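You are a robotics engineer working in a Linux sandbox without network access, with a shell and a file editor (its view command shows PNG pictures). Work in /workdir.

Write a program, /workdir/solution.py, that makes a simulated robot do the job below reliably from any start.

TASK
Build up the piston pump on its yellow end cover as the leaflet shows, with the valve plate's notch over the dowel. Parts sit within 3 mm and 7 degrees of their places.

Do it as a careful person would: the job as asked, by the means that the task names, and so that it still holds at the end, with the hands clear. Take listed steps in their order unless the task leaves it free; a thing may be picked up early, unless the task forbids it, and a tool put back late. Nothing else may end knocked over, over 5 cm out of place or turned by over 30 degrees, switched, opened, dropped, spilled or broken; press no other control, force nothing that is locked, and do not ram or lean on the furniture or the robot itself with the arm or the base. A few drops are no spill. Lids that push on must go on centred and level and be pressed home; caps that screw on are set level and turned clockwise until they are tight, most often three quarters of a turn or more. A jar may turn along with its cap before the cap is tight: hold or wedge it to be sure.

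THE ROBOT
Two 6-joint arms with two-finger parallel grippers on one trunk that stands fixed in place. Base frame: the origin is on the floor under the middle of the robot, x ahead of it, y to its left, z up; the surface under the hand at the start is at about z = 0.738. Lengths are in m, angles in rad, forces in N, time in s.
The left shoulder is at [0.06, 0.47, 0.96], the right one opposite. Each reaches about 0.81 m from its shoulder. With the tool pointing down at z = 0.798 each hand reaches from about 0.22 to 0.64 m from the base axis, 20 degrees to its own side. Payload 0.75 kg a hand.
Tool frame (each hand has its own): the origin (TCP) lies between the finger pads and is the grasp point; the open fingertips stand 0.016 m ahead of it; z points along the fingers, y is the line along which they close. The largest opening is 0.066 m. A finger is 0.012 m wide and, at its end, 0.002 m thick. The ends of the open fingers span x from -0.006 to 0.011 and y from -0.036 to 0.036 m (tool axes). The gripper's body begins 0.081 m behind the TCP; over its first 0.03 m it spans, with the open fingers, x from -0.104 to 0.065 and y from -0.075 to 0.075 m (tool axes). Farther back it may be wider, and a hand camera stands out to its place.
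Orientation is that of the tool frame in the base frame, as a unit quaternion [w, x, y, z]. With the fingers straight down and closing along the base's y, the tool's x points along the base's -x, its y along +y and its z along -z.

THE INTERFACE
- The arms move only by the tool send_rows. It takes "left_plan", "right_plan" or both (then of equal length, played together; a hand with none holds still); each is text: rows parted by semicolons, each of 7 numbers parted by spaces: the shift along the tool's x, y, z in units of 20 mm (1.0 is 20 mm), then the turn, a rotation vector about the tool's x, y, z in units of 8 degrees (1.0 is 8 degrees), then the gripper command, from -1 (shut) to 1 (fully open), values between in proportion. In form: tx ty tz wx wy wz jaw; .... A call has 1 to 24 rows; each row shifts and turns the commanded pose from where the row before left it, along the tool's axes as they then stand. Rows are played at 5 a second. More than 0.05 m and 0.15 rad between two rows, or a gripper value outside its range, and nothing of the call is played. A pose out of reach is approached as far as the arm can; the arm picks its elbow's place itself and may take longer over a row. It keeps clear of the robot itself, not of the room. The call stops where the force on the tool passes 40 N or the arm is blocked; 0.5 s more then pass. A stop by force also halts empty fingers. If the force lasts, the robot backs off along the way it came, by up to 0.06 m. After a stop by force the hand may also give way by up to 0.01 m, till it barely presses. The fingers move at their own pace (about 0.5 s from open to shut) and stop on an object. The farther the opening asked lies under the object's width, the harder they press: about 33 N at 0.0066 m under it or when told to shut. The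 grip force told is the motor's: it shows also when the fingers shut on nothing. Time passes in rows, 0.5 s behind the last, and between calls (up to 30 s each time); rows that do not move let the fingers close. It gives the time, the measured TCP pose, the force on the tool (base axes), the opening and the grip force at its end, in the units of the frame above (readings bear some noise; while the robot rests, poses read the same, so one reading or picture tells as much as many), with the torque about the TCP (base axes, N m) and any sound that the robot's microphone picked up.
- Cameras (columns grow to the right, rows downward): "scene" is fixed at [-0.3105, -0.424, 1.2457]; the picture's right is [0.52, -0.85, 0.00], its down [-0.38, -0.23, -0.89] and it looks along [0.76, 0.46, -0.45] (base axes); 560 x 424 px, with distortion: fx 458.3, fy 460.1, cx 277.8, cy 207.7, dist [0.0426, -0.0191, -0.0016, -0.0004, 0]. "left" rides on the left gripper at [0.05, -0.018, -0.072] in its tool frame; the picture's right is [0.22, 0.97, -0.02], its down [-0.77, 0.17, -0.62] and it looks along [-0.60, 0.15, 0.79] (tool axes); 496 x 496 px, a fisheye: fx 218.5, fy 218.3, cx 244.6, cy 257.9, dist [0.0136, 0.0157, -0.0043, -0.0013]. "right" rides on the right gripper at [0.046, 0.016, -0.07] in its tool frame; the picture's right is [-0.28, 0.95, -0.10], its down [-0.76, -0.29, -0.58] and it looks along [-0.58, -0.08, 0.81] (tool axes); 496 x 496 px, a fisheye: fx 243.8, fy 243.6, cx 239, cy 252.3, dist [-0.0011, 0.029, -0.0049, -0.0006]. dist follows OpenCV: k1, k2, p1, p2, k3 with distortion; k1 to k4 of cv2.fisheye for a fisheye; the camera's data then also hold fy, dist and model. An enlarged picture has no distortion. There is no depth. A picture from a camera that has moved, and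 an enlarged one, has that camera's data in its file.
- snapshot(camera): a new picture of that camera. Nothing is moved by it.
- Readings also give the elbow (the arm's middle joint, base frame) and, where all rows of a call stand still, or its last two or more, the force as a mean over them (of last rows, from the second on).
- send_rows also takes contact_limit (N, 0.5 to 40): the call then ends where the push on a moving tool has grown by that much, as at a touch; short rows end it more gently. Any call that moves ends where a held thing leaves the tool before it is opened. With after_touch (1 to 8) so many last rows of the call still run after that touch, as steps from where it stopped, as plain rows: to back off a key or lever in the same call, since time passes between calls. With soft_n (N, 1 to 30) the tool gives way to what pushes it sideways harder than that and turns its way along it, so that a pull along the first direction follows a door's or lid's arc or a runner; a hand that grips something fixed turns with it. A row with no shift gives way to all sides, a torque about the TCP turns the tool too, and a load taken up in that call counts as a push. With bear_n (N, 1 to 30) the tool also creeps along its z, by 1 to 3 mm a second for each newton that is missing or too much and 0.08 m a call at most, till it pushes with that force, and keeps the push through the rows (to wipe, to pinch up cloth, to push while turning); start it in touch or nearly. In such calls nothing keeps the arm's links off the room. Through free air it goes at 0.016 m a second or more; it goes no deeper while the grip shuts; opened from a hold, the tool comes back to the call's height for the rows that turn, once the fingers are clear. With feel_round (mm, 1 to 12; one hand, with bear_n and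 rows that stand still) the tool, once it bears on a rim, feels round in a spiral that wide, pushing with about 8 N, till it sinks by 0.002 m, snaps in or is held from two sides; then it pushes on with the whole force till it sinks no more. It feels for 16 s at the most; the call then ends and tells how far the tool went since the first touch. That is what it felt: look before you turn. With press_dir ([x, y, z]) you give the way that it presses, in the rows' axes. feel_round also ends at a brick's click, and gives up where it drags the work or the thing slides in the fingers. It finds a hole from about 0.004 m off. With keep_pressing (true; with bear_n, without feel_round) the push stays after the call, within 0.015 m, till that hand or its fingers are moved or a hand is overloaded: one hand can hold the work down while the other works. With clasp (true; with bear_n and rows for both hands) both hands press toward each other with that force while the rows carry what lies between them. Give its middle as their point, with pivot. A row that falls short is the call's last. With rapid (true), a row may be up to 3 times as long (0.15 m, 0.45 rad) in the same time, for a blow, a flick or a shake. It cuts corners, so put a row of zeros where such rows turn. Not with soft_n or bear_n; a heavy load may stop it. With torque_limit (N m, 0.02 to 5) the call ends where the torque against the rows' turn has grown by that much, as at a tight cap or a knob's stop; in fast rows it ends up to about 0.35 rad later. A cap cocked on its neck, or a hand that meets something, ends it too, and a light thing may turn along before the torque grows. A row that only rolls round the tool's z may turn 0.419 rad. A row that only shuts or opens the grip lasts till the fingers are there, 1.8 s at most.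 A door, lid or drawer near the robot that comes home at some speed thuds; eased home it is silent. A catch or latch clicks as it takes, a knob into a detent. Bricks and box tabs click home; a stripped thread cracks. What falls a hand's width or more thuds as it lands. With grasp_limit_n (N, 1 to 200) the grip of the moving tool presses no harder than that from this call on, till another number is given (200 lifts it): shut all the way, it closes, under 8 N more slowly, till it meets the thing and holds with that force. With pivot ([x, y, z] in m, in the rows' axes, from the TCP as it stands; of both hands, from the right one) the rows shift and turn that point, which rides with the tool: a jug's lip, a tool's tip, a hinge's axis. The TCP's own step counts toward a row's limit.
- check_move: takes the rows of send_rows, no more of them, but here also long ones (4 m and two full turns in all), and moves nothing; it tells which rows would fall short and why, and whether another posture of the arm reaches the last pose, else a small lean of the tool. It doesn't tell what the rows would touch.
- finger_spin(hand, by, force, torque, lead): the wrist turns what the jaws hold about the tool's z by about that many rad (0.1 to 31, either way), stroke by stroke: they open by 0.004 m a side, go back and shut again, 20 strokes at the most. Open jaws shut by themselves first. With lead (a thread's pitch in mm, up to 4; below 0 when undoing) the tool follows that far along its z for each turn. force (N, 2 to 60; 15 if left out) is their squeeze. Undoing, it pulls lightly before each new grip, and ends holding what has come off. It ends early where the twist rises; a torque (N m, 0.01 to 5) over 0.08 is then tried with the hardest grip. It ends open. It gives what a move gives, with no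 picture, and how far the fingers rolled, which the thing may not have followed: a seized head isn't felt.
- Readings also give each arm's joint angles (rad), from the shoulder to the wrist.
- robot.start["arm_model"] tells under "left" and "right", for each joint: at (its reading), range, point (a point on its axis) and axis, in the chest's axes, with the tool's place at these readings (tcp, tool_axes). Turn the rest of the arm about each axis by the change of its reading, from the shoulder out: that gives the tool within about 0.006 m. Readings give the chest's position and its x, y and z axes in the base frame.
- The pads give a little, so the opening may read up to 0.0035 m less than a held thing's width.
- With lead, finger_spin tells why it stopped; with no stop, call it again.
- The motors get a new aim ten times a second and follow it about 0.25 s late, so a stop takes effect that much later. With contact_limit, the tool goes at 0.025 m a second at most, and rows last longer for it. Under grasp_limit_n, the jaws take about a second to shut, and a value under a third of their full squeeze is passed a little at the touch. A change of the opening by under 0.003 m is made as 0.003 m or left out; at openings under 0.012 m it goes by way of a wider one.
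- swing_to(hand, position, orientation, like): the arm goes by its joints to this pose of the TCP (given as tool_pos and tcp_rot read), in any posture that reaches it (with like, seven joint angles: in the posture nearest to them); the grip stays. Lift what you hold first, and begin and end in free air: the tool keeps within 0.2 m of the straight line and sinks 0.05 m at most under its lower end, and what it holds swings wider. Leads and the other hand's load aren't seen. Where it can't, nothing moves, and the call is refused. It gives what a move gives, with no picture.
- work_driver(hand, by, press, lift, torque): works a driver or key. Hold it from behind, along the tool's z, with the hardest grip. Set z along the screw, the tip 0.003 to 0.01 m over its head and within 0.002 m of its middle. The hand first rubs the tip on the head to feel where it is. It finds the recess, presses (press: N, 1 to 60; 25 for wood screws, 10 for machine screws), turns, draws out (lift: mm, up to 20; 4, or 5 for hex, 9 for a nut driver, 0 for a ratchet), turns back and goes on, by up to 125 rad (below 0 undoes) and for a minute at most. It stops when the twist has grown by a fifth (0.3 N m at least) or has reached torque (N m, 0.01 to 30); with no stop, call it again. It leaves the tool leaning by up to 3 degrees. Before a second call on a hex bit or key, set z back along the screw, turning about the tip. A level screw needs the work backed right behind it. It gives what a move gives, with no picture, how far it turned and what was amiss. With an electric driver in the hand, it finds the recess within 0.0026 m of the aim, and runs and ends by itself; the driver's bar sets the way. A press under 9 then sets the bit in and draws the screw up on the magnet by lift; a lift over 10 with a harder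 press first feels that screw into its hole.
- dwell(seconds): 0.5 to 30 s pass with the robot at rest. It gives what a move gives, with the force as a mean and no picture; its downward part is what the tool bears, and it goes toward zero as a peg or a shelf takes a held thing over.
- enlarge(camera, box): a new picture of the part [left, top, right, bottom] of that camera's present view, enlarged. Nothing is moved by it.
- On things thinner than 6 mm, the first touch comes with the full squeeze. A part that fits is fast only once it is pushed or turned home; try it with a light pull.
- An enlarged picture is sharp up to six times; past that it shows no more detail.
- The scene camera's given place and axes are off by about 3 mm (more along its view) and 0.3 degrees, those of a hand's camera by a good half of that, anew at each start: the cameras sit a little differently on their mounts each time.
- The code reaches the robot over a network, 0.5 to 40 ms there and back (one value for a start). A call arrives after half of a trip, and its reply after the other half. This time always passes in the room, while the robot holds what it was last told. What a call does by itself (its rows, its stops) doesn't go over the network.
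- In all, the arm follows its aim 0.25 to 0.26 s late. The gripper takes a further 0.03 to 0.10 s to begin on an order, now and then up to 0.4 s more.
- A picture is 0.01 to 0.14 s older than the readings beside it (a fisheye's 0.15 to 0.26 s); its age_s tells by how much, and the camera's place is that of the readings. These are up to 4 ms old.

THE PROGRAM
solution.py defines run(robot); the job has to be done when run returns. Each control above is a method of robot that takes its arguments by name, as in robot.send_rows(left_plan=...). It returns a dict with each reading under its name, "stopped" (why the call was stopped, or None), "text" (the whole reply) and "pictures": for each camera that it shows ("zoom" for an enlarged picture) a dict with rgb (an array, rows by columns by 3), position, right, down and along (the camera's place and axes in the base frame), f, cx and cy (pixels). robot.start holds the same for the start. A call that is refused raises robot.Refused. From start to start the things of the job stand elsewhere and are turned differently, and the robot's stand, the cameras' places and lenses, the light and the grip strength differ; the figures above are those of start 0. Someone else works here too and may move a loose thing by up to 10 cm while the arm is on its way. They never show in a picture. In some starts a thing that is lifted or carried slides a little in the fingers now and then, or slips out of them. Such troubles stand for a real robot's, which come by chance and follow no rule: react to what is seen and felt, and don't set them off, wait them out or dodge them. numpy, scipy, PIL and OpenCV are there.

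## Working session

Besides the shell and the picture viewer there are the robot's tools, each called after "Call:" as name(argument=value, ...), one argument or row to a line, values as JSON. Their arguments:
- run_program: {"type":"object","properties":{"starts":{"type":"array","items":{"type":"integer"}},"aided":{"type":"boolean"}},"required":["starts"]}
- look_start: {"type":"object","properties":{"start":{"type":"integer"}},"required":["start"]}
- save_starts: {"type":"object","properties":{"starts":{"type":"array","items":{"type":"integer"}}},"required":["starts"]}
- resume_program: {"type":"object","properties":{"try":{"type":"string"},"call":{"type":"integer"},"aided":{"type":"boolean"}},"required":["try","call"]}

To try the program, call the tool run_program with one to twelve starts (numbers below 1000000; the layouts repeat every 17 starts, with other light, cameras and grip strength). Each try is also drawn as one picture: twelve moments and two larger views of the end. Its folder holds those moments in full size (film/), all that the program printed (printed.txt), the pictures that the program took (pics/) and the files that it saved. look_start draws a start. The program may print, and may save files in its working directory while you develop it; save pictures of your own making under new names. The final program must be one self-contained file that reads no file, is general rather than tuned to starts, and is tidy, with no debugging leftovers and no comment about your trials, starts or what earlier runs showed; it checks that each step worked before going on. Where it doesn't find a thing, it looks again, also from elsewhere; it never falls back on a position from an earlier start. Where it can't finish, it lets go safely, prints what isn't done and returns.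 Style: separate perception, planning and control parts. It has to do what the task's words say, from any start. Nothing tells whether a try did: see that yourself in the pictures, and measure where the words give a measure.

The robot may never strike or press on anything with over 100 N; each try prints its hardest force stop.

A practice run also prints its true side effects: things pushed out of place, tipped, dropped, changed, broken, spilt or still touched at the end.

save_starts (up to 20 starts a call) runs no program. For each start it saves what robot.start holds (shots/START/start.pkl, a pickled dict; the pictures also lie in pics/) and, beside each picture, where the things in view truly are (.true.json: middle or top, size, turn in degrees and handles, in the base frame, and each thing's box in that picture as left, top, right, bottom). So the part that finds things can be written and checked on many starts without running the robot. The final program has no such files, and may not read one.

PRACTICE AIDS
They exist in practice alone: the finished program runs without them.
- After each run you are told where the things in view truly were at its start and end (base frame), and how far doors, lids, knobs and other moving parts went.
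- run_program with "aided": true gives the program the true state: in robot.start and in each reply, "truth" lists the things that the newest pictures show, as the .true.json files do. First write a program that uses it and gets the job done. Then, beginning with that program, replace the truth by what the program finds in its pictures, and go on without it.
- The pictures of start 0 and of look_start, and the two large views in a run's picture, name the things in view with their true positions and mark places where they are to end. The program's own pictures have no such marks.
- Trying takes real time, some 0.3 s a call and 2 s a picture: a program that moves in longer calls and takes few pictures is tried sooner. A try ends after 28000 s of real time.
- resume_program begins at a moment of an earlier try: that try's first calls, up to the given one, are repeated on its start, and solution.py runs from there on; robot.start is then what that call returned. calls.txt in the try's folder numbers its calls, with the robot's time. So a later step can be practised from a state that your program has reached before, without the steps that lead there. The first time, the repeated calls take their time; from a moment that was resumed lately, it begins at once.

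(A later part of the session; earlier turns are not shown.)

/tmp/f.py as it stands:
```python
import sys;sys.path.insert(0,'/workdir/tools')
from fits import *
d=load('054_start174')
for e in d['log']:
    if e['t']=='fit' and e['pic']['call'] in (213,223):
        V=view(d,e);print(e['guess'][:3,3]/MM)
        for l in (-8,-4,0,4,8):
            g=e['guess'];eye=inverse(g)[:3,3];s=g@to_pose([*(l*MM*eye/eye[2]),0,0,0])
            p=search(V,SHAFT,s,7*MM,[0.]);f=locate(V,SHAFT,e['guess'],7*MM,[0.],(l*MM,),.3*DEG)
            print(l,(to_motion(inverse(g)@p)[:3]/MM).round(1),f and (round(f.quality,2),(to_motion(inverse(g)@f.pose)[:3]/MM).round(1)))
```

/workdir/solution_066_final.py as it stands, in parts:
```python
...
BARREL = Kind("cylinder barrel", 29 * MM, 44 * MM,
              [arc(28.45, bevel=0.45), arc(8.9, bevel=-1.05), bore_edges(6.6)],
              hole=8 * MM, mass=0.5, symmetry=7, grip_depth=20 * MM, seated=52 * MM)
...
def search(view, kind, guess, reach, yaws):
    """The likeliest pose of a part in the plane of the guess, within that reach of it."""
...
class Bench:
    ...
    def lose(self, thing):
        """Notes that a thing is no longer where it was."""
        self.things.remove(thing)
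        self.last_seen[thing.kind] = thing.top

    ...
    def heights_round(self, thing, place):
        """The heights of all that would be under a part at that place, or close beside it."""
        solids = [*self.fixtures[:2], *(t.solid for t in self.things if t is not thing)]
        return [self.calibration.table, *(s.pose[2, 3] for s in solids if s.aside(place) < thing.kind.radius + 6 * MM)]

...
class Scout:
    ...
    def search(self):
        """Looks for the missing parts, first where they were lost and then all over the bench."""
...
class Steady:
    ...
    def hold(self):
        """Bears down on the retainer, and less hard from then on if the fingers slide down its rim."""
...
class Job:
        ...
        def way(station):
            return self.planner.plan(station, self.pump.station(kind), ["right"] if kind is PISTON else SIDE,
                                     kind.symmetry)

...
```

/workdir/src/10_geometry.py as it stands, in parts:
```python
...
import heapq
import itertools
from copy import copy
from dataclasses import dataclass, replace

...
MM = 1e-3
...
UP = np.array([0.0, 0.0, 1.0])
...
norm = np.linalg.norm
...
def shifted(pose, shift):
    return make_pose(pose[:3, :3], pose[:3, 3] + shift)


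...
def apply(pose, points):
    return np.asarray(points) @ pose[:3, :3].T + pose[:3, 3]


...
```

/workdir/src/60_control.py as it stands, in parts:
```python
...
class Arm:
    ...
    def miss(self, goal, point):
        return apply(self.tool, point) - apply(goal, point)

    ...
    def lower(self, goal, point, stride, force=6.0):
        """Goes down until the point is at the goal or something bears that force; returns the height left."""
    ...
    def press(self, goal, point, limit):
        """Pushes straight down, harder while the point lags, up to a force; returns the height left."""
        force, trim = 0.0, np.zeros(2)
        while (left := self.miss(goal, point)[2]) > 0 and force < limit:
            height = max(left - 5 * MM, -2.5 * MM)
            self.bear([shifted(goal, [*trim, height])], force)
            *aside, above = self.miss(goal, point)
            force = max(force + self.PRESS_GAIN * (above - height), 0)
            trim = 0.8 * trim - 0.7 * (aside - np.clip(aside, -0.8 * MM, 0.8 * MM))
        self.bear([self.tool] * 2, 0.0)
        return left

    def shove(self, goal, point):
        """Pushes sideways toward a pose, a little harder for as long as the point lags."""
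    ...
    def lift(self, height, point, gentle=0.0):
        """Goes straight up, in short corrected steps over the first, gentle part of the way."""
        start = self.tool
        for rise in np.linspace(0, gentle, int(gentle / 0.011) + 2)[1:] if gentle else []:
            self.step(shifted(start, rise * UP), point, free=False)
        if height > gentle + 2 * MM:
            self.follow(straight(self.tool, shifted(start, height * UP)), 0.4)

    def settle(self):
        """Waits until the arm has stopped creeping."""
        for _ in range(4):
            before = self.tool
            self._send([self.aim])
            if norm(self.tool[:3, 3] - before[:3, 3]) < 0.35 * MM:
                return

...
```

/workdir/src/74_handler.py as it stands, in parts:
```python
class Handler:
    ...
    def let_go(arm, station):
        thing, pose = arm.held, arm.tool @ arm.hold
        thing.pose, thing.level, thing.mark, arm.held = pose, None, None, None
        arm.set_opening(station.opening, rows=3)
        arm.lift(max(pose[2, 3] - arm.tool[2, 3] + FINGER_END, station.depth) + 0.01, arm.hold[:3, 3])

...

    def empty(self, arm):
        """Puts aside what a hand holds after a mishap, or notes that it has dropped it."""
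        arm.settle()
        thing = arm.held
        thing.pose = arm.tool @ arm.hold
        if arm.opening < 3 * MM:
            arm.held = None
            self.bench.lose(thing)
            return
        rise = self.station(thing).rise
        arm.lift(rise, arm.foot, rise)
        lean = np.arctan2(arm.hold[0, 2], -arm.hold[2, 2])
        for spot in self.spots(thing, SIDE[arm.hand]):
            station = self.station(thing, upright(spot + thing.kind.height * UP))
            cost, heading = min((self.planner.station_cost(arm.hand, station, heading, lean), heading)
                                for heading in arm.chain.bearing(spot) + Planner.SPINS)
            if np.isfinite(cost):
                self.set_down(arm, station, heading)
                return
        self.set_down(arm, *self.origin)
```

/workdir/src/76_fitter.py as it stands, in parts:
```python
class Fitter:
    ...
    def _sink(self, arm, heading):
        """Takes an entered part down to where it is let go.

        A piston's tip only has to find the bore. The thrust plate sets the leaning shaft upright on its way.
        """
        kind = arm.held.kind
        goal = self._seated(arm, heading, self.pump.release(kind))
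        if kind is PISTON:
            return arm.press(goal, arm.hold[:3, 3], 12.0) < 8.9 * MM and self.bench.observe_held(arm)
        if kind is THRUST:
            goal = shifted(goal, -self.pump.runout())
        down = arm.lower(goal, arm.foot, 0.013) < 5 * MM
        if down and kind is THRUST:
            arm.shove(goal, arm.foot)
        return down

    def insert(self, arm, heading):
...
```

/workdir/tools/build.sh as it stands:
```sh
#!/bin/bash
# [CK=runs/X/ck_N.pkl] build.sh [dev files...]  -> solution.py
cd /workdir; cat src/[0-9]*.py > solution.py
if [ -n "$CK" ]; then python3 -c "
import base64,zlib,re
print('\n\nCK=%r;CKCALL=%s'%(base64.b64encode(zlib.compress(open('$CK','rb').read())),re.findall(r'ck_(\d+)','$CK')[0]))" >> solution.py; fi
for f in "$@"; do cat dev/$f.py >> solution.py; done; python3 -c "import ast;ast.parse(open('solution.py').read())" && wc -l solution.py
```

```bash
cd /workdir && sed -n '245,320p' runs/066_start253/trace.txt | cut -c1-200; cat src/50_planning.py
```

```text
 224  247/303 CHECKPOINT ck cylinder barrel
 224  247/304 PICK cylinder barrel [564.19  53.65 786.55] left lean 44 head -18 -> -37 cost 4.45 real 304 cpu 19
 225  250/306     follow [ 392.75 -409.55  988.79] [ 1.03 -0.76  2.34]
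 226  254/309     follow [553.52  57.22 826.27] [1.19 1.4  0.14]
 226  254/309     open 66.0 -> 65.9
 229  255/311   fit l cylinder barrel q1.00 [ 1.21  0.16 -0.66] [-0.12 -0.63 -0.04]
 229  255/311   rec cylinder barrel [564.83  54.06 785.4 ] 2.9 dz -0.1
 230  256/312     follow [554.17  57.62 809.44] [-0.06  0.7   0.46]
 230  256/312     open 66.0 -> 65.9
 232  257/313   fit l cylinder barrel q0.98 [ 0.08 -0.28 -0.31] [-0.19 -0.4   0.01]
 232  257/313   rec cylinder barrel [564.81  53.96 784.62] 2.8 dz -0.1
 233  258/314     step [ 0.01  1.56 -0.23] [-0.08 -0.41  0.48] f 1.5
 234  259/315     step [-0.04 -1.32  1.26] [ 0.34 -0.79  0.15] f 1.6
 235  260/316     step [-0.12  0.95 -0.43] [-0.2  -0.39  0.74] f 2.4
 236  261/316     step [0.71 0.54 1.93] [ 0.24  0.02 -0.01] f 2.2
 237  262/317     step [ 0.26 -0.11  0.72] [ 0.23  0.14 -0.  ] f 2.3
 237  262/317   APPROACH [ 0.26 -0.11  0.72]
 238  263/318     step [-0.8  -0.49 -1.57] [ 0.11 -0.06  0.09] f 2.0
 239  265/319     step [-0.94 -0.51 -2.7 ] [-0.25 -0.16  0.34] f 4.0
 240  266/320     step [-0.85 -0.87 -2.64] [-0.33 -0.22  0.57] f 3.3
 240  266/320   LOWER -2.1 f 2.3 -> 3.3
 241  269/323     open 55.0 -> 57.5
 242  270/324     open 0.0 -> 57.5
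 243  272/329     bear l 0.0 773.6136908221617 [ 1.18 -3.91  0.25] -3.4
 244  274/332     step [ -2.7    3.   -10.44] [ 0.59 -1.07 -0.48] f -9.6
 245  277/335     step [ -2.6    5.07 -13.38] [ 1.12 -1.41 -0.51] f -11.0
 246  281/339     step [ -5.27   2.96 -12.33] [ 0.04 -1.31  0.08] f -10.3
 247  282/341     follow [521.03  87.13 853.54] [ -2.96   4.23 -13.91]
 248  285/344     follow [419.39 -27.08 934.8 ] [-2.81  0.74 -4.87]
 250  285/346   fit l cylinder barrel q0.98 [-1.14  0.08  0.37] [ 0.4  -0.14 -0.68]
 250  285/346   HELD cylinder barrel True [-0.16 -0.01  0.79] [-0.53  0.35 -1.02] tilt 0.8 M 0.08
 251  285/347   fit l end cover q0.99 [-1.73 -0.32 -3.3 ] [0.02 0.35 0.04]
 251  285/347   rec end cover [501.88 -88.88 772.96] -66.6 dz 0.1
 252  285/348   fit l drive shaft q0.87 [ 0.65  0.13 -2.54] [-0.07  0.16  0.  ]
 252  285/348   rec drive shaft [502.58 -89.5  880.95] -66.6 dz -0.4
 253  288/350     follow [494.13 -82.89 928.64] [-0.27  0.27  5.35]
 256  289/353   fit l cylinder barrel q0.98 [-0.24  0.05  0.19] [-0.18 -0.12 -0.01]
 256  289/353   HELD cylinder barrel True [-0.1   0.18 -0.08] [-0.04  0.04 -0.3 ] tilt 0.3 M 0.02
 257  290/354     step [-0.3  -0.75 -0.  ] [-0.03  0.34 -0.03] f -5.2
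 258  292/358     step [-0.07 -0.09  0.08] [-0.26  0.31  0.03] f -5.0
 259  293/359     step [ 0.2   0.34 -0.23] [-0.35  0.35  0.07] f -4.4
 260  294/360     step [ 0.52 -0.2   2.03] [-0.41  0.59  0.01] f -3.4
 261  295/361     step [ 1.17 -0.87  3.48] [-0.49  0.84 -0.07] f -3.5
 262  296/363     step [ 0.35  0.24 -0.06] [-0.44  0.62 -0.04] f -4.0
 262  296/363   APPROACH [ 0.35  0.24 -0.06]
 263  297/364     step [ 0.17  1.29 -2.12] [-0.43  0.61  0.01] f -3.8
 264  298/366     step [ 0.87  1.8  -2.59] [-0.18  0.66 -0.29] f -3.3
 264  298/366   LOWER -2.9 f -4.0 -> -3.3
 264  298/366 ENTER True
 265  300/369     step [0.7  0.29 1.23] [-0.25  0.69 -0.42] f -3.5
 266  302/373     step [1.24 0.03 2.98] [-0.08  0.4   0.04] f -5.5
 267  305/377     step [-1.31  2.39 -5.85] [-0.39  0.96  0.27] f -3.9
 268  307/381     step [-1.22  1.62  1.57] [-0.35  0.64  0.31] f -3.6
 269  309/385     step [-0.95  1.35 -0.42] [-0.32  0.35  0.35] f -3.9
 270  311/389     step [-0.6   0.72  1.74] [-0.39  0.41  0.42] f -3.7
 271  313/392     step [-0.34  0.13  2.87] [-0.42  0.52  0.28] f -2.9
 272  314/394     step [ 0.17 -0.17  5.3 ] [-0.41  0.64  0.27] f -1.3
 273  316/397     step [ 0.29 -0.4   7.01] [-0.43  0.73  0.32] f -1.2
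 274  318/400     step [ 1.65 -0.86  8.  ] [-0.29  0.76  0.31] f 2.7
 275  319/403     step [ 1.65 -0.86  8.2 ] [-0.29  0.76  0.31] f 1.8
 276  321/406     step [ 1.66 -0.87  8.29] [-0.29  0.77  0.31] f 2.1
 277  323/409     step [ 1.64 -0.95  8.26] [-0.3   0.78  0.31] f 1.3
 277  323/409   LOWER 6.8 f -3.3 -> 1.3
 278  325/412     step [-0.02  1.06 -9.94] [ 0.11 -0.5   0.18] f -12.1
 279  327/417     step [ -0.98   2.4  -20.19] [-0.13 -0.23  0.34] f -13.1
 280  331/425     step [ -1.99   3.22 -29.69] [-0.07 -0.73  0.26] f -16.9
 281  336/433     step [ -2.97   3.57 -30.45] [ 0.48 -2.37  0.24] f -17.5
 282  339/439 REPLY stopped in row 14 (left hand): the force on the tool passed its limit at 40 N (the readings are from after the stop); the commanded pose is now the measured one []
 282  339/439 TROUBLE stopped in row 14 (left hand): the force on the tool passed its limit at 40 N (the readings are from after the stop); the commanded pose is now the measured one
 282  339/439 RECOVER
 282  339/439 CHECKPOINT rk cylinder barrel
 284  342/444     step [ 1.07  0.37 -7.64] [ 0.07 -0.36 -0.3 ] f -14.7
 285  344/448 REPLY stopped in row 10 (left hand): the force on the tool passed its limit at 40 N (the readings are from after the stop); the commanded pose is now the measured one []
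 285  344/448 TROUBLE stopped in row 10 (left hand): the force on the tool passed its limit at 40 N (the readings are from after the stop); the commanded pose is now the measured one
 285  344/448 RECOVER
 285  344/448 CHECKPOINT rk cylinder barrel


# ------------------------------------------------------------------------------------------------
# Planning
# ------------------------------------------------------------------------------------------------

def box_points(x, y, z, spacing=15):
    """Points on the faces of a box whose limits are given in mm."""
    limits = np.array([x, y, z])
    ticks = [np.linspace(low, high, int((high - low) / spacing) + 2) for low, high in limits]
    points = np.array(list(itertools.product(*ticks)))
    return points[((points == limits[:, 0]) | (points == limits[:, 1])).any(1)] * MM


GRIPPER_BOXES = [((-30, 30), (-75, 75), (-100, -70)), ((-113, -57), (-23, 23), (-125, -95)),
                 ((40, 68), (-35, 35), (-92, -68))]
GRIPPER_BODY = np.vstack([box_points(*box) for box in GRIPPER_BOXES])
ROBOT_BODY = [Solid(upright((0, 0, 0.838)), 0.3, half=(0.176, 0.7)),
              *(Solid(upright((*chain.shoulder[:2], top)), top - 0.8, radius)
                for chain in CHAINS.values() for top, radius in ((0.877, 0.141), (1.1, 0.11)))]


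def hand_points(opening):
    """Points on the surface of the hand, in the tool frame."""
    backs = np.array([0, 2, 4, 7, 10, 14, 18, 24, 30, 38, 46, 56, 66, 76]) * MM
    sections = np.array([finger_section(back, opening, side) for back in backs for side in (-1, 1)])
    between = [share * sections + (1 - share) * sections[:, [1, 0, 3, 2]] for share in (1, 2 / 3)]
    return np.vstack([np.reshape(between, (-1, 3)), GRIPPER_BODY])


def hand_solids(tool):
    """A hand that stands wide open, as an obstacle for the other."""
    wrist = ((-35, 35), (-40, 40), (-240, -100))
    fingers = [(x, sorted(side * np.array(y)), z) for side in (-1, 1)
               for x, y, z in (((-6, 13), (29, 36), (-5, 16)), ((-30, 24), (29, 56), (-70, -5)))]
    solids = []
    for box in np.array([*GRIPPER_BOXES, wrist, *fingers]) * MM:
        size = box[:, 1] - box[:, 0]
        solids.append(Solid(tool @ upright([*box[:2].mean(1), box[2, 1]]), size[2], half=tuple(size[:2] / 2)))
    return solids


def clearance(tool, points, solids):
    """The room left round points of the tool frame; less of it counts far from the fingertips."""
    placed = apply(tool, points)
    doubt = 0.03 * norm(points - FINGER_END * UP, axis=1)
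    return min((solid.distances(placed) - doubt).min() for solid in solids)


def shortfall(margin, comfortable):
    """A cost that grows as a margin shrinks, and is endless once the margin is used up."""
    margin = np.asarray(margin) / comfortable
    return np.inf if margin.min() < 0 else float((np.maximum(1 - margin, 0)**2).sum())


def grip_pose(depth, heading, lean):
    """The tool pose, in a part's frame, whose fingers end at its axis and that deep under its top."""
    rotation = tool_rotation(heading, lean)
    corners = finger_section(0.0, 0.0, 1)[:2] @ rotation.T
    share = np.clip(0.5 - 0.7 * lean, 0.1, 0.9)
    beyond = np.interp(lean / DEG, [-45, 0, 48, 60], [-1.5 * MM, 0, 0, 4 * MM])
    pad = (1 - share) * corners[0] + share * corners[1] - beyond * direction(heading)
    return make_pose(rotation, -np.array([pad[0], pad[1], corners[:, 2].min() + depth]))


@dataclass
class Station:
    """A place where the fingers close or open on a part, and what they need there."""

    pose: np.ndarray      # the part's
    depth: float
    opening: float
    rise: float           # the hand comes and goes straight over this height
    solids: list
    load: float = 0.0

    def __post_init__(self):
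        self.top = self.pose[:3, 3]
        self.solids = [solid for solid in self.solids if solid.distances(self.top[None])[0] < 0.2]
        self.points = hand_points(self.opening)

    def grip(self, heading, lean, height=0.0):
        """The tool pose that far over the grip.

        The lean is reckoned from the part's axis. A part that lies is taken along it, whatever the heading.
        """
        if not lies(self.pose):
            return shifted(with_yaw(self.pose, 0) @ grip_pose(self.depth, heading, lean), height * UP)
        axis, way = self.pose[:3, 2], np.sign(lean)
        tool = grip_pose(6.5 * MM, np.arctan2(way * axis[1], way * axis[0]), lean - way * TURN / 4)
        return shifted(tool, self.top - (self.depth - 6 * MM) * axis + height * UP)


@dataclass
class Plan:
    hand: str
    lean: float
    pick_heading: float
    place_heading: float
    cost: float


class Planner:
    """Chooses grips and paths."""

    LOWER = np.array([-2.6, -1.7, 0.5, -2.6, 0.25, -2.97])
    UPPER = np.array([2.6, 1.18, 2.95, 2.6, 2.12, 2.97])
    COMFORT = np.array([[0.2, 0.1, 0.8, 0.5, 0.25, 0.12], [0.2, 0.1, 0.3, 0.5, 0.25, 0.12]])
    SPINS = np.arange(5, 360, 10) * DEG
    LEANS = np.array([0, 10, 20, 27, 33, 39, 44, 49, 55]) * DEG
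    LIKED_LEAN = 30 * DEG
    LONGEST_SPAN = 0.597
    WRIST_RADIUS = 0.048
    LIFTING_TORQUE = 10.9    # the most under which a shoulder still rises
    OPEN_HAND = hand_points(FULL_OPENING)

    def __init__(self, calibration):
        self.calibration = calibration
        self.tried_plans = []    # for the part that is being fitted

    def distrust(self, hand, pick_heading):
        """A cost for grips like those that have been tried in vain more than once."""
        alike = sum(plan.hand == hand and abs(wrap(plan.pick_heading - pick_heading)) < 25 * DEG
                    for plan in self.tried_plans)
        return max(alike - 1, 0)

    def strain(self, hand, tool):
        """A cost for nearing the joints' limits or the robot's own body."""
        joints = self.calibration.joints(hand, tool)
        cost = shortfall([joints - self.LOWER, self.UPPER - joints], self.COMFORT)
        if np.isfinite(cost) and tool[0, 3] < 0.43:
            points = apply(CHAINS[hand].forward(joints), np.vstack([-Chain.HAND * UP, self.OPEN_HAND]))
            room = np.min([part.distances(points) for part in ROBOT_BODY], axis=0)
            cost += shortfall(min(room[0] - self.WRIST_RADIUS, room.min()) - 8 * MM, 0.015)
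        return cost

    def overload(self, hand, tool, load):
        """By how much torque the shoulder would be too weak to lift that load."""
        torques = CHAINS[hand].weight_torques(self.calibration.joints(hand, tool, load), load)
        return max(torques[1] - self.LIFTING_TORQUE, 0)

    def station_cost(self, hand, station, heading, lean):
        tool = station.grip(heading, lean)
        cost = self.strain(hand, shifted(tool, station.rise * UP))
        if np.isfinite(cost):
            cost += self.strain(hand, tool) + 1.5 * self.overload(hand, tool, station.load)
        if np.isfinite(cost):
            cost += 3 * shortfall(clearance(tool, station.points, station.solids) + 1.5 * MM, 9 * MM)
        return cost

    def can_reach(self, hand, station):
        """Whether that hand has an easy grip at a station."""
        bearing = CHAINS[hand].bearing(station.top)
        return any(self.station_cost(hand, station, bearing + spin, lean) < 2
                   for lean, spin in itertools.product(self.LEANS[3:7], self.SPINS))

    def leans(self, pick, place):
        """The leans from a part's axis that serve at both stations, each with a cost."""
        if not lies(pick.pose):
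            return [(lean, 5 * (lean - self.LIKED_LEAN)**2) for lean in self.LEANS]
        return [(lean + way * TURN / 4, 5 * (lean - self.LIKED_LEAN)**2)
                for lean in self.LEANS for way in ((-1, 1) if lies(place.pose) else (-1,))]

    def spins(self, hand, station, lean):
        """The headings that a hand can choose from at a station, reckoned from the arm's bearing."""
        if lies(station.pose):
            return [(heading_of(station.grip(0, lean)) - CHAINS[hand].bearing(station.top)) % TURN]
        return self.SPINS

    def plan(self, pick, place, hands, symmetry):
        """The best way to take a part from one station to another, or None.

        With a symmetry, the part has to end with the second station's yaw or one that comes to the same.
        """
        found, turn = [], yaw_of(place.pose) - yaw_of(pick.pose)
        for hand, (lean, lean_cost) in itertools.product(hands, self.leans(pick, place)):
            if lies(pick.pose) and not np.isfinite(self.station_cost(hand, pick, 0, lean)):
                continue
            pick_bearing, place_bearing = (CHAINS[hand].bearing(station.top) for station in (pick, place))
            starts = {}
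            for end_spin in self.spins(hand, place, lean):
                heading = place_bearing + end_spin
                end_cost = self.station_cost(hand, place, heading, lean)
                if not np.isfinite(end_cost):
                    continue
                spins = self.spins(hand, pick, lean) if not symmetry else (
                    heading - turn - pick_bearing + np.arange(symmetry) * TURN / symmetry) % TURN
                for spin in spins:
                    if spin not in starts:
                        starts[spin] = (self.station_cost(hand, pick, pick_bearing + spin, lean)
                                        + self.distrust(hand, pick_bearing + spin))
                    cost = (starts[spin] + end_cost + lean_cost + 0.15 * abs(spin - end_spin)
                            + 0.1 * abs(wrap(end_spin)))
                    if np.isfinite(cost):
                        found.append(Plan(hand, lean, pick_bearing + spin, heading, cost))
        for plan in sorted(found, key=lambda plan: plan.cost)[:60]:
            poses = self.sweep(plan.hand, pick.grip(plan.pick_heading, plan.lean, pick.rise),
                               place.grip(plan.place_heading, plan.lean, place.rise))
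            if all(np.isfinite(self.strain(plan.hand, tool)) for tool in poses):
                return plan
        return None

    def drag(self, hand, start, load, points, solids):
        """Poses that slide a load, round what is in its way, to where the shoulder can lift it."""
        def tool_at(cell):
            return shifted(start, np.append(cell, 0) * 0.01)

        @functools.cache
        def toll(cell):
            lack = max(0.012 - clearance(tool_at(cell), points, solids), 0)
            return 1 + (lack / (4 * MM))**2 + self.strain(hand, tool_at(cell))

        queue, reached = [(0.0, [(0, 0)])], set()
        while queue:
            cost, path = heapq.heappop(queue)
            if path[-1] in reached:
                continue
            if not self.overload(hand, tool_at(path[-1]), load + 0.02):
                return [tool_at(cell) for a, b in zip([path[0], *path], path) for cell in np.linspace(a, b, 4)[1:]]
            reached.add(path[-1])
            for move in itertools.product((-1, 0, 1), repeat=2):
                cell = tuple(np.add(path[-1], move))
                if cell not in reached and np.isfinite(toll(cell)):
                    heapq.heappush(queue, (cost + norm(move) * toll(cell), [*path, cell]))
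        return [start]

    def steadying_grip(self, hand, station, stroke):
        """The heading and lean of a low grip that can turn a part clockwise by a stroke, ending there."""
        bearing = CHAINS[hand].bearing(station.top)

        def cost(grip):
            heading, lean = grip
            return (sum(self.station_cost(hand, station, heading + back, lean) for back in (0, stroke / 2, stroke))
                    + 2 * (heading - bearing) - 3 * lean)

        best = min(itertools.product(bearing - np.arange(30, 56, 5) * DEG, np.arange(52, 70, 4) * DEG), key=cost)
        return best if np.isfinite(cost(best)) else None

    def viewpoint(self, hand, eye, solids, spin=0.35, lean=35 * DEG):
        """A tool pose that puts the camera at the eye, as near that spin and lean as may be."""
        offset = self.calibration.mount(hand)[:3, 3]
        bearing = CHAINS[hand].bearing(eye)
        options = itertools.product(np.arange(0, 0.2, 0.02), [spin % TURN, *self.SPINS], [lean, *self.LEANS])
        for back, turn, slant in sorted(options, key=lambda o: 12 * o[0] + abs(o[1] - spin % TURN)
                                        + 2.5 * abs(o[2] - lean)):
            rotation = tool_rotation(bearing + turn, slant)
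            tool = make_pose(rotation, eye - back * direction(bearing) - rotation @ offset)
            if self.strain(hand, tool) < 0.6 and clearance(tool, self.OPEN_HAND, solids) > 0.02:
                return tool
        return None

    def within_reach(self, hand, tool):
        """The pose, drawn toward the shoulder as far as the arm's length calls for."""
        bearing, distance, height = CHAINS[hand].wrist(tool)
        excess = distance - np.sqrt(self.LONGEST_SPAN**2 - height**2)
        return shifted(tool, -max(excess, 0) * direction(bearing))

    def within_bend(self, hand, tool):
        """The pose, tipped about the fingers as far as the wrist's limit calls for."""
        for _ in range(4):
            joints = self.calibration.joints(hand, tool)
            if (excess := joints[4] - self.UPPER[4]) <= 0:
                break
            tipping = to_pose([0, 0, 0, *(-excess * CHAINS[hand].screws(joints)[3:, 4])])
            tool = make_pose((tipping @ tool)[:3, :3], tool[:3, 3])
        return tool

    @staticmethod
    def sweep(hand, start, end):
        """Poses that swing the hand round the shoulder, well clear of it, and keep what it holds upright."""
        chain = CHAINS[hand]
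        ends, slants, nearest = [], [], 0.28
        for tool in (start, end):
            wrist = chain.wrist(tool)
            roll = chain.side * chain.solve(tool)[5]
            spin = np.pi - roll + wrap(heading_of(tool) - wrist[0] - np.pi + roll)
            ends.append(np.append(wrist, spin))
            slants.append(make_pose(rot_z(-heading_of(tool)) @ tool[:3, :3]))
            nearest = min(nearest, (tool[:3, 3] - chain.shoulder) @ direction(wrist[0]))
        change, slant = ends[1] - ends[0], to_motion(inverse(slants[0]) @ slants[1])
        length = norm(change * [0.6, 1, 1, 0.25]) + 0.25 * norm(slant)
        poses = []
        for share in np.linspace(0, 1, int(length / 0.02) + 2):
            bearing, distance, height, spin = ends[0] + share * change
            rotation = rot_z(bearing + spin) @ (slants[0] @ to_pose(share * slant))[:3, :3]
            distance = max(distance, nearest - chain.HAND * rotation[:, 2] @ direction(bearing))
            wrist = chain.shoulder + distance * direction(bearing) + height * UP
            poses.append(make_pose(rotation, wrist + chain.HAND * rotation[:, 2]))
        return poses

    def route(self, hand, start, end, points, solids):
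        """Legs from start to end: up, across as low as is safe, and down."""
        best_room, legs = -np.inf, None
        if level_distance(start, end) > 0.06:
            solids = [*solids, *ROBOT_BODY, Solid(upright((self.calibration.table + 0.05) * UP), 0.2, 2.0)]
        for cruise in min(start[2, 3], end[2, 3]) + np.arange(0, 0.3, 0.015):
            first, last = (self.within_reach(hand, shifted(tool, (cruise - tool[2, 3]) * UP))
                           if cruise > tool[2, 3] + 3 * MM else tool for tool in (start, end))
            across = [self.within_bend(hand, tool) for tool in self.sweep(hand, first, last)]
            wanted = min(0.018, 0.005 + 0.002 * len(across))
            room = np.inf
            for tool in across:
                room = min(room, clearance(tool, points, solids))
                if room <= best_room:
                    break
            if room > best_room:
                best_room = room
                legs = [leg for leg in (straight(start, first), across, straight(last, end)) if leg]
            if room > wanted:
                break
        return legs


def straight(start, end):
    """Poses on the straight way between two poses; none if they are the same."""
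    motion = to_motion(inverse(start) @ end)
    if norm(motion) < 1e-9:
        return []
    count = int(max(norm(motion[:3]) / 0.01, norm(motion[3:]) / 0.08)) + 2
    return [start @ to_pose(share * motion) for share in np.linspace(0, 1, count)]
```

```bash
cd /workdir && grep -n "TROUBLE" runs/066_start250/trace.txt | cut -c1-150; L=$(grep -n "TROUBLE stopped" runs/066_start250/trace.txt | head -1 | cut -d: -f1); sed -n "$((L-32)),$((L+3))p" runs/066_start250/trace.txt | cut -c1-150; python3 - <<'E'
import glob,re,numpy as np
v=[]
for f in glob.glob('runs/06[056]_*/trace.txt'):
    for l in open(f):
        m=re.search(r'PRESS left (\S+) force (\S+) \[(.*)\]',l)
        if m:
            x=np.array(m[3].split(),float); v.append((np.hypot(*x[:2]),float(m[2]),float(m[1]),f))
v.sort(reverse=True)
print(len(v));print(*v[:12],sep='\n');print(np.percentile([a[0] for a in v],[50,90,99]))
E
grep -n "def heights_round" -A14 src/40_bench.py
```

```text
486: 416  516/694 TROUBLE the retainer plate sits tight on its spigot
688: 571  703/1666 TROUBLE the piston has not come to rest in its place
977: 820  974/4149 TROUBLE stopped in row 1 (right hand): the force on the tool passed its limit at 40 N (the readings are from after the stop); the c
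 794  953/3988   fit r end cover q0.72 [ 0.04  0.13 -0.16] [-0.02 -0.15 -0.12]
 794  953/3988   rec end cover [446.41 -60.21 764.13] -91.6 dz -0.1
 795  953/3989   fit r retainer plate q0.98 [0.23 0.01 0.72] [ 0.36 -0.02 -0.3 ]
 795  953/3989   ROTOR right True [ 2.02 -0.73 76.85] 173.6
 796  953/3990   fit r piston q0.16 [-0.4   2.1   5.57] [0.07 0.03 0.  ]
 797  953/3992   fit r piston q0.89 [0.06 2.46 7.  ] [-0.24  0.08 -0.  ]
 797  953/3992 SITS piston [ 2.41 -0.16 14.12] -0.0
 798  955/3995     follow [446.98 -90.4  887.37] [ 2.   -2.34  1.61]
 799  956/3996     open 0.0 -> 0.0
 800  958/4008     open 50.0 -> 56.9
 801  959/4016     bear l 6.0 836.3157081293496 [ 0.13 -0.39 -0.27] 11.3
 801  959/4016 STEADY -104 68 F6 [-5.9   5.7  11.3  -0.08 -0.08  0.04]
 802  960/4026     step [0.52 0.52 1.59] [ 0.11 -0.06 -0.04] f -0.1
 803  961/4034     step [0.11 0.2  0.26] [-0.33  0.37  0.04] f 2.3
 804  962/4040     step [-1.03  0.25 -0.89] [-0.32  0.44  0.02] f 1.1
 805  963/4047     step [-1.21  0.31 -1.1 ] [-0.29  0.49 -0.02] f 2.0
 805  963/4047   APPROACH [-1.21  0.31 -0.1 ]
 806  964/4053     bear r 0.0 877.2439804799169 [-0.43 -0.54  3.97] 0.1
 807  964/4060     bear r 2.2 876.4099324488708 [0.8  0.66 4.15] 7.8
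 808  965/4066     bear r 4.5 876.0813959646796 [1.03 0.88 4.63] 12.5
 809  966/4074     bear r 7.1 875.894727992294 [1.23 1.07 4.76] 15.7
 810  967/4081     bear r 9.7 875.7037625580028 [1.37 1.07 4.76] 18.2
 811  968/4088     bear r 12.4 875.3955961651276 [1.1  0.58 4.63] 20.1
 812  968/4096     bear r 14.9 875.2178408558362 [0.9  0.49 4.78] 21.8
 813  969/4103     bear r 17.6 874.7417240141988 [0.79 0.55 4.48] 26.4
 814  970/4110     bear r 20.1 874.421752250631 [0.62 0.51 4.63] 28.5
 815  970/4117     bear r 22.7 873.814688218079 [-0.11 -0.1   4.34] 29.4
 816  971/4125     bear r 25.1 859.9947857894144 [-4.22  0.3  -8.85] 24.1
 817  972/4131     bear r 20.1 859.8118466790384 [-6.6   0.84  3.06] 31.5
 818  973/4136     bear r 21.8 859.7910894113717 [-8.46  0.68  3.04] 33.1
 819  973/4141     bear r 23.4 859.6995394550428 [-9.78  0.69  2.95] 34.8
 820  974/4149 REPLY stopped in row 1 (right hand): the force on the tool passed its limit at 40 N (the readings are from after the stop); the command
 820  974/4149 TROUBLE stopped in row 1 (right hand): the force on the tool passed its limit at 40 N (the readings are from after the stop); the comma
 820  974/4149 RECOVER
 820  974/4149 CHECKPOINT rk piston
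 822  977/4163 RESTATE right [0.51 0.34 0.09]
347
(np.float64(4.866374420448965), 20.0, 25.0, 'runs/066_start250/trace.txt')
(np.float64(4.491169112825746), 20.0, 10.5, 'runs/065_start235/trace.txt')
(np.float64(3.9381467722775394), 20.0, -3.2, 'runs/066_start250/trace.txt')
(np.float64(3.5417650966714325), 20.0, 2.3, 'runs/065_start243/trace.txt')
(np.float64(3.5298866837336296), 20.0, 1.9, 'runs/066_start247/trace.txt')
(np.float64(3.48209706929603), 20.0, 11.2, 'runs/066_start244/trace.txt')
(np.float64(3.464346980312451), 12.0, -7.6, 'runs/066_start250/trace.txt')
(np.float64(3.4093987739776055), 20.0, 0.3, 'runs/065_start234/trace.txt')
(np.float64(3.3092597359530425), 20.0, 1.8, 'runs/066_start249/trace.txt')
(np.float64(3.250261527938944), 20.0, -0.1, 'runs/065_start233/trace.txt')
(np.float64(3.137467131301936), 20.0, 0.4, 'runs/066_start254/trace.txt')
(np.float64(3.0320455141702607), 20.0, -1.2, 'runs/065_start238/trace.txt')
[1.18962179 2.41081689 3.53630103]
63:    def heights_round(self, thing, place):
64-        """The heights of all that would be under a part at that place, or close beside it."""
65-        solids = [*self.fixtures[:2], *(t.solid for t in self.things if t is not thing)]
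66-        return [self.calibration.table, *(s.pose[2, 3] for s in solids if s.aside(place) < thing.kind.radius + 6 * MM)]
67-
68-    def bedded(self, profile, pose):
69-        """The pose in which a slender part lies there, on what is under its middle or under its ends."""
70-        solids = [self.solids()[0], *self.fixtures[:2], self.all(COVER)[0].solid]
71-        tip, middle, top = (max(s.pose[2, 3] for s in solids if s.aside(apply(pose, (x * profile.radius, 0, 0))) < 0)
72-                            for x in (-0.9, 0, 0.9))
73-        tip, top = (middle, middle) if middle >= max(tip, top) else (tip, top)
74-        slope = profile.slope + np.arcsin((top - tip) / (2 * profile.radius))
75-        return make_pose(rot_z(np.arctan2(pose[1, 0], pose[0, 0])) @ rot_y(-slope),
76-                         [*pose[:2, 3], (tip + top) / 2 + profile.height])
77-
```

```bash
cd /workdir && python3 - <<'E'
from tools.sub import sub
sub('10_geometry.py', "import itertools\nfrom copy", "import itertools\nfrom contextlib import suppress\nfrom copy")
sub('76_fitter.py', '''        A piston's tip only has to find the bore. The thrust plate sets the leaning shaft upright on its way.
        """''', '''        A piston's tip only has to find the bore. The thrust plate sets the leaning shaft upright on its way.
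        The heavy barrel is left wherever it comes to bear, as a stretched arm could not lift it again.
        """''')
sub('76_fitter.py', '''            arm.shove(goal, arm.foot)
        return down
''', '''            arm.shove(goal, arm.foot)
        return down or kind is BARREL
''')
sub('60_control.py', '''        """Pushes straight down, harder while the point lags, up to a force; returns the height left."""
        force, trim = 0.0, np.zeros(2)
        while (left := self.miss(goal, point)[2]) > 0 and force < limit:''',
'''        """Pushes down, harder while the point lags, up to a force or until it slides off; returns the height left."""
        force, trim, aside = 0.0, np.zeros(2), np.zeros(2)
        while (left := self.miss(goal, point)[2]) > 0 and force < limit and norm(aside) < 6 * MM:''')
sub('74_handler.py', '''    def empty(self, arm):
        """Puts aside what a hand holds after a mishap, or notes that it has dropped it."""
        arm.settle()
        thing = arm.held
        thing.pose = arm.tool @ arm.hold
        if arm.opening < 3 * MM:
            arm.held = None
            self.bench.lose(thing)
            return
        rise = self.station(thing).rise
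        arm.lift(rise, arm.foot, rise)
        lean = np.arctan2(arm.hold[0, 2], -arm.hold[2, 2])
''', '''    def empty(self, arm):
        """Frees a hand after a mishap: notes what it has dropped, and leaves in place what it cannot lift clear."""
        arm.settle()
        thing = arm.held
        thing.pose = arm.tool @ arm.hold
        if arm.opening < 3 * MM:
            arm.held = None
            self.bench.lose(thing)
            return
        station = self.station(thing)
        with suppress(Failed):
            arm.lift(station.rise, arm.foot, station.rise)
        if apply(arm.tool, arm.foot)[2] > max(self.bench.heights_round(thing, thing.top)) - 0.01:
            self._put_aside(arm)
        else:
            arm.lower(shifted(arm.tool, -0.12 * UP), arm.foot, 6 * MM, 4.0)
            self.let_go(arm, station)

    def _put_aside(self, arm):
        thing, lean = arm.held, np.arctan2(arm.hold[0, 2], -arm.hold[2, 2])
''')
E
sed -n '/def empty/,$p' src/74_handler.py; cat dev/x_*.py | head -40; ls dev; cat runs/066_start253/calls.txt | sed -n '222,226p;280,284p' | cut -c1-120
```

```text
    def empty(self, arm):
        """Frees a hand after a mishap: notes what it has dropped, and leaves in place what it cannot lift clear."""
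        arm.settle()
        thing = arm.held
        thing.pose = arm.tool @ arm.hold
        if arm.opening < 3 * MM:
            arm.held = None
            self.bench.lose(thing)
            return
        station = self.station(thing)
        with suppress(Failed):
            arm.lift(station.rise, arm.foot, station.rise)
        if apply(arm.tool, arm.foot)[2] > max(self.bench.heights_round(thing, thing.top)) - 0.01:
            self._put_aside(arm)
        else:
            arm.lower(shifted(arm.tool, -0.12 * UP), arm.foot, 6 * MM, 4.0)
            self.let_go(arm, station)

    def _put_aside(self, arm):
        thing, lean = arm.held, np.arctan2(arm.hold[0, 2], -arm.hold[2, 2])
        for spot in self.spots(thing, SIDE[arm.hand]):
            station = self.station(thing, upright(spot + thing.kind.height * UP))
            cost, heading = min((self.planner.station_cost(arm.hand, station, heading, lean), heading)
                                for heading in arm.chain.bearing(spot) + Planner.SPINS)
            if np.isfinite(cost):
                self.set_down(arm, station, heading)
                return
        self.set_down(arm, *self.origin)
NPARTS=5
FALL=[SHAFT,BARREL,SPRING,GUIDE,RETAINER]
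def _fall(f,arm,heading):
    k=arm.held.kind
    if k in FALL:
        FALL.remove(k)
        end=f._seated(arm,heading,f.pump.hover(k));P=Planner.sweep(arm.hand,arm.tool,end)
        P=[p for p in P[:int(len(P)*.6)+1] if level_distance(p,end)>.1] or P[:1]
        f.mover.travel(arm,P[-1],.7)
        print('fall',k.name,(arm.tool@arm.hold)[:3,3].round(3))
        arm.set_opening(FULL_OPENING);arm.lift(.03,arm.foot);arm.set_opening(0.)
        raise Failed('let fall')
wrapm(Fitter,'insert',before=_fall)
NPARTS=1
FALL=[SHAFT,BARREL,SPRING,GUIDE,RETAINER]
def _fall(f,arm,heading):
    k=arm.held.kind
    if k in FALL:
        FALL.remove(k)
        end=f._seated(arm,heading,f.pump.hover(k));P=Planner.sweep(arm.hand,arm.tool,end)
        P=[p for p in P[:int(len(P)*.6)+1] if level_distance(p,end)>.1] or P[:1]
        f.mover.travel(arm,P[-1],.7)
        arm.follow(straight(arm.tool,arm.tool@to_pose([0,0,0,0,-.2,0])),.5)
        print('fall',k.name,(arm.tool@arm.hold)[:3,3].round(3))
        arm.set_opening(FULL_OPENING);arm.lift(.03,arm.foot);arm.set_opening(0.)
        raise Failed('let fall')
wrapm(Fitter,'insert',before=_fall)
def _run(robot):
    job=Job(robot);b=job.bench;h=job.handler;m=job.mover
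    job.attempt(job.scout.survey)
    rng=np.random.default_rng(int(b.calibration.table*1e6))
    for n,t in enumerate([*b.all(PISTON)[:3],b.all(SHAFT)[0]]):
        try:
            hand=m.nearest_arm(t.top).hand
            sp=h.spots(t,hand);sp=sp[2*n:]+sp[:2*n]
            for spot in sp:
                there=h.station(t,upright(spot+t.kind.height*UP))
                if p:=job.planner.plan(h.station(t),there,SIDE,0): break
            arm=h.pick(t,p)
            if n!=2:
aided.py
hooks.py
resume.py
x1.py
x1base.py
x_fall.py
x_fall2.py
x_lay.py
x_lim.py
x_n1.py
x_raise.py
x_show.py
x_stray.py
x_tip.py
x_twohand.py
222 246.8 s send_rows
223 246.8 s enlarge
224 246.9 s enlarge
225 250.3 s send_rows
226 253.5 s send_rows
280 331.2 s send_rows
281 336.0 s send_rows
282 339.2 s send_rows
283 340.0 s send_rows
284 342.1 s send_rows
```

```bash
cd /workdir && cat dev/x_n1.py && CK=runs/066_start253/ck_282.pkl tools/build.sh hooks resume x_n1
```

```text
NPARTS=1
2871 solution.py
```

Call:
resume_program(
  try="066_start253",
  call=282,
)

```text
start 253: the program ran to its end; ended at 478 s after 94 calls; force stops 2, the hardest at 40 N; side effects: none; picture: runs/067_start253/film.png
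truly, at the start (base frame, m): valve plate middle [0.345, 0.037, 0.766], turned -37.0 degrees; cylinder barrel middle [0.562, 0.061, 0.766], turned 4.0 degrees; barrel spring middle [0.315, 0.319, 0.75], turned 141.0 degrees; ball guide middle [0.534, 0.29, 0.752], turned 99.0 degrees; retainer plate middle [0.328, 0.123, 0.765], turned 94.0 degrees; drive shaft middle [0.571, -0.392, 0.813], turned -81.0 degrees; thrust plate middle [0.308, 0.209, 0.767], turned 122.0 degrees; pump piston middle [0.405, -0.116, 0.772], turned -150.0 degrees; pump piston middle [0.527, -0.183, 0.772], turned 6.0 degrees; pump piston middle [0.378, -0.276, 0.772], turned 66.0 degrees; pump piston middle [0.415, -0.36, 0.772], turned 171.0 degrees; pump piston middle [0.559, -0.188, 0.772], turned 105.0 degrees; pump piston middle [0.627, -0.246, 0.772], turned 64.0 degrees; pump piston middle [0.661, -0.19, 0.772], turned -154.0 degrees; parts board middle [0.374, 0.133, 0.755], turned -78.0 degrees; pump end cover middle [0.502, -0.083, 0.763], turned -66.0 degrees
truly, at the end (base frame, m): valve plate middle [0.502, -0.083, 0.78], turned -66.0 degrees; cylinder barrel middle [0.503, -0.082, 0.806], turned -16.0 degrees; barrel spring middle [0.315, 0.319, 0.75], turned 141.0 degrees; ball guide middle [0.534, 0.29, 0.752], turned 99.0 degrees; retainer plate middle [0.328, 0.123, 0.765], turned 94.0 degrees; drive shaft middle [0.502, -0.083, 0.819], turned -55.0 degrees; thrust plate middle [0.308, 0.209, 0.767], turned 122.0 degrees; pump piston middle [0.405, -0.116, 0.772], turned -150.0 degrees; pump piston middle [0.527, -0.183, 0.772], turned 6.0 degrees; pump piston middle [0.378, -0.276, 0.772], turned 66.0 degrees; pump piston middle [0.415, -0.36, 0.772], turned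 171.0 degrees; pump piston middle [0.559, -0.188, 0.772], turned 105.0 degrees; pump piston middle [0.627, -0.246, 0.772], turned 64.0 degrees; pump piston middle [0.661, -0.19, 0.772], turned -154.0 degrees; piston block middle [0.531, -0.337, 0.759], turned -76.0 degrees; parts board middle [0.373, 0.133, 0.755], turned -78.0 degrees
Trying again: resumed
```

```bash
cd /workdir; D=runs/$(ls runs | tail -1); echo $D; cut -c1-150 $D/trace.txt | head -90; CK=runs/066_start253/ck_224.pkl tools/build.sh hooks resume x_n1
```

```text
runs/067_start253
 282    0/393 TROUBLE resumed
 282    0/393 RECOVER
 282    0/393 CHECKPOINT rk cylinder barrel
 284  342/399     step [ 1.41  0.15 -7.7 ] [ 0.08 -0.18 -0.21] f -14.5
 285  345/405     step [ -0.62   0.91 -20.23] [-0.12 -0.7   0.45] f -16.7
 286  347/408 REPLY stopped in row 6 (left hand): the force on the tool passed its limit at 40 N (the readings are from after the stop); the commanded
 286  347/408 TROUBLE stopped in row 6 (left hand): the force on the tool passed its limit at 40 N (the readings are from after the stop); the command
 287  348/411     step [ 1.47 -0.62  7.16] [-0.02  0.4   0.25] f -6.6
 288  350/414     step [ 1.38 -1.36  7.74] [-0.14  0.55  0.24] f -5.8
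 289  351/418     step [ 1.37 -1.45  9.01] [-0.15  0.56  0.24] f -6.3
 290  353/421     step [ 1.45 -1.43  9.01] [-0.19  0.55  0.24] f -5.4
 291  355/424     step [ 1.45 -1.43  9.  ] [-0.19  0.55  0.24] f -6.5
 292  357/427     step [ 1.45 -1.43  9.  ] [-0.19  0.55  0.24] f -5.4
 292  357/427   LOWER 121.4 f -3.3 -> -5.4
 293  358/429     open 66.0 -> 65.9
 295  360/431 RESTATE left [-0.28 -0.96  0.5 ]
 295  360/431     follow [497.53 -83.96 866.52] [ 2.84 -5.14 23.2 ]
 296  361/432     follow [500.37 -89.1  919.72] [ 0.57 -0.71  2.67]
 297  365/435     follow [396.46 399.31 982.15] [ 1.19 -0.12  0.11]
 299  369/438 RESTATE right [-1.16  2.39 -4.11]
 299  369/438     follow [483.32 -86.56 929.07] [-1.54  7.68  5.8 ]
 299  369/438     open 66.0 -> 65.9
 301  369/440   fit r end cover q1.00 [0.39 0.55 0.38] [ 0.05 -0.06  0.02]
 301  369/440   rec end cover [502.45 -89.06 773.24] -66.6 dz 0.1
 301  369/440 CHECKPOINT ck cylinder barrel
 301  369/440 RUNOUT cylinder barrel False [-0.42 -0.13] shaft [ 0.13 -0.44] 0.46
 301  369/440 PICK cylinder barrel [502.03 -89.19 840.52] right lean 27 head 24 -> 26 cost 0.04 real 440 cpu 2
 302  371/442     follow [494.61 -92.35 927.56] [-1.61  2.45 -1.12]
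 302  371/442     open 66.0 -> 65.9
 304  372/444   fit r cylinder barrel q0.97 [  0.45   0.12 -14.03] [ 1.68 -2.63 -1.9 ]
 304  372/444   ODD cylinder barrel [502.35 -88.85 826.49] tilt 3.3
 305  374/447     follow [495.22 -91.92 867.67] [-0.56  0.33 -0.28]
 306  376/448     follow [495.22 -91.92 852.67] [ 0.15 -0.2   0.13]
 306  376/448     open 66.0 -> 65.9
 308  376/450   fit r cylinder barrel q0.94 [-0.2   0.15 -1.53] [-3.04  2.23  0.18]
 308  376/450   rec cylinder barrel [502.25 -88.57 825.45] -18.5 dz -0.3
 309  378/451     step [-0.43 -0.48 -0.37] [-0.18 -0.06  0.41] f 1.6
 310  379/452     step [0.68 0.28 1.03] [-0.21 -0.11  0.45] f 0.3
 311  380/453     step [ 0.08  0.52 -0.41] [0.14 0.58 0.13] f 1.2
 312  381/454     step [0.09 0.57 1.15] [0.15 0.6  0.05] f 1.9
 313  382/455     step [0.23 0.22 0.34] [0.08 0.45 0.05] f 2.0
 313  382/455   APPROACH [0.23 0.22 0.34]
 314  384/456     step [-0.24 -0.06 -0.64] [-0.02  0.04 -0.01] f 1.0
 315  385/458     step [-0.18  0.73  0.8 ] [-0.   -0.04 -0.13] f 2.0
 316  387/459     step [0.15 0.26 0.37] [-0.21 -0.27  0.16] f 2.3
 317  388/460     step [-0.03 -0.15  0.68] [-0.21 -0.14  0.03] f 1.6
 317  388/460   LOWER 0.5 f 2.0 -> 1.6
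 318  390/464     open 55.0 -> 57.7
 319  391/466     open 0.0 -> 57.5
 320  393/470     step [-1.39 -1.14 -5.89] [-0.25 -0.66  0.43] f -11.7
 321  395/475     step [-1.79 -1.2  -7.22] [-0.34 -0.92  0.26] f -11.3
 322  398/480     step [-1.4  -1.4  -8.35] [-0.52 -1.06  0.3 ] f -10.0
 323  401/484     step [-1.8  -1.89 -7.99] [-0.45 -0.93  0.44] f -10.3
 324  404/490     step [-1.88 -1.67 -8.55] [-0.47 -1.24  0.29] f -9.8
 325  406/494     step [-2.01 -2.17 -7.57] [-0.53 -1.15  0.42] f -11.1
 326  409/499     step [-2.33 -2.58 -9.21] [-0.59 -1.23  0.44] f -11.1
 327  412/505     step [-2.01 -2.67 -8.54] [-0.64 -1.21  0.56] f -11.1
 328  415/509     step [-0.85 -1.84 -8.37] [-0.67 -1.19  0.58] f -10.7
 329  418/514     step [-3.07  1.19 -8.19] [-0.72 -1.17  0.42] f -10.7
 330  419/516     follow [490.96 -91.   946.66] [-1.66 -1.1  -9.08]
 331  420/518     follow [ 428.45 -124.93  946.66] [-1.97  2.66 -1.78]
 332  422/520     follow [ 428.45 -124.93  938.39] [-1.99  1.18 -0.6 ]
 334  422/522   fit r cylinder barrel q0.94 [0.7  0.46 2.  ] [ 1.05 -2.2  -0.31]
 334  422/522   HELD cylinder barrel True [-0.78  2.33 -0.04] [ 1.64  0.14 -1.41] tilt 2.2 M 0.15
 335  422/523   fit r end cover q1.00 [ 0.23 -0.85 -0.06] [ 0.11 -0.05 -0.04]
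 335  422/523   rec end cover [501.96 -89.39 773.48] -66.6 dz 0.0
 336  422/524   fit r drive shaft q0.90 [-0.5   0.53 -0.43] [-0.   -0.01  0.  ]
 336  422/524   rec drive shaft [502.58 -88.99 881.18] -66.6 dz -0.6
 337  424/527     follow [494.27 -93.11 933.  ] [-1.84 -1.61  0.52]
 339  425/528   fit r cylinder barrel q0.95 [ 0.01 -0.04  0.05] [-0.25 -0.29 -0.04]
 339  425/528   HELD cylinder barrel True [-0.37  0.04 -0.12] [ 0.    0.03 -0.06] tilt 0.5 M 0.10
 340  426/529     step [-1.13 -1.39  0.31] [-0.47  0.03  0.08] f -6.5
 341  428/531     step [ 0.3  -0.16  1.28] [-0.46  0.04  0.08] f -6.5
 342  428/532     step [1.29 0.61 1.46] [-0.45  0.04  0.08] f -6.6
 343  429/533     step [-0.68 -1.51 -3.2 ] [-0.39 -0.36  0.17] f -6.5
 343  429/533   APPROACH [-0.68 -1.51 -2.2 ]
 344  431/535     step [-0.03 -0.6   1.92] [-0.19  0.05  0.11] f -5.9
 345  432/536     step [0.59 0.05 2.95] [-0.11  0.32  0.09] f -5.0
 346  433/538     step [0.44 0.11 2.54] [-0.05  0.54 -0.05] f -4.4
 347  434/540     step [0.77 0.43 1.47] [-0.03  0.64 -0.06] f -4.3
 348  435/542     step [0.74 0.45 1.98] [ 0.02  0.72 -0.06] f -4.9
 348  435/542   LOWER 0.2 f -6.5 -> -4.9
 348  435/542 ENTER True
 349  437/546     step [0.94 0.54 3.01] [ 0.23  1.3  -0.24] f -3.2
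 350  440/550     step [1.82 1.1  5.01] [ 0.28  1.5  -0.28] f -3.3
 351  442/554     step [2.59 1.41 4.37] [ 0.45  1.56 -0.03] f -2.8
 352  444/558     step [1.7  0.2  4.56] [ 0.44  1.41 -0.08] f -3.1
 353  446/562     step [1.79 0.28 4.72] [ 0.47  1.48 -0.13] f -3.4
 354  448/567     step [1.52 0.33 5.18] [ 0.49  1.52 -0.17] f -3.2
 355  450/571     step [1.17 0.14 3.75] [ 0.4   1.1  -0.18] f -3.9
2871 solution.py
```

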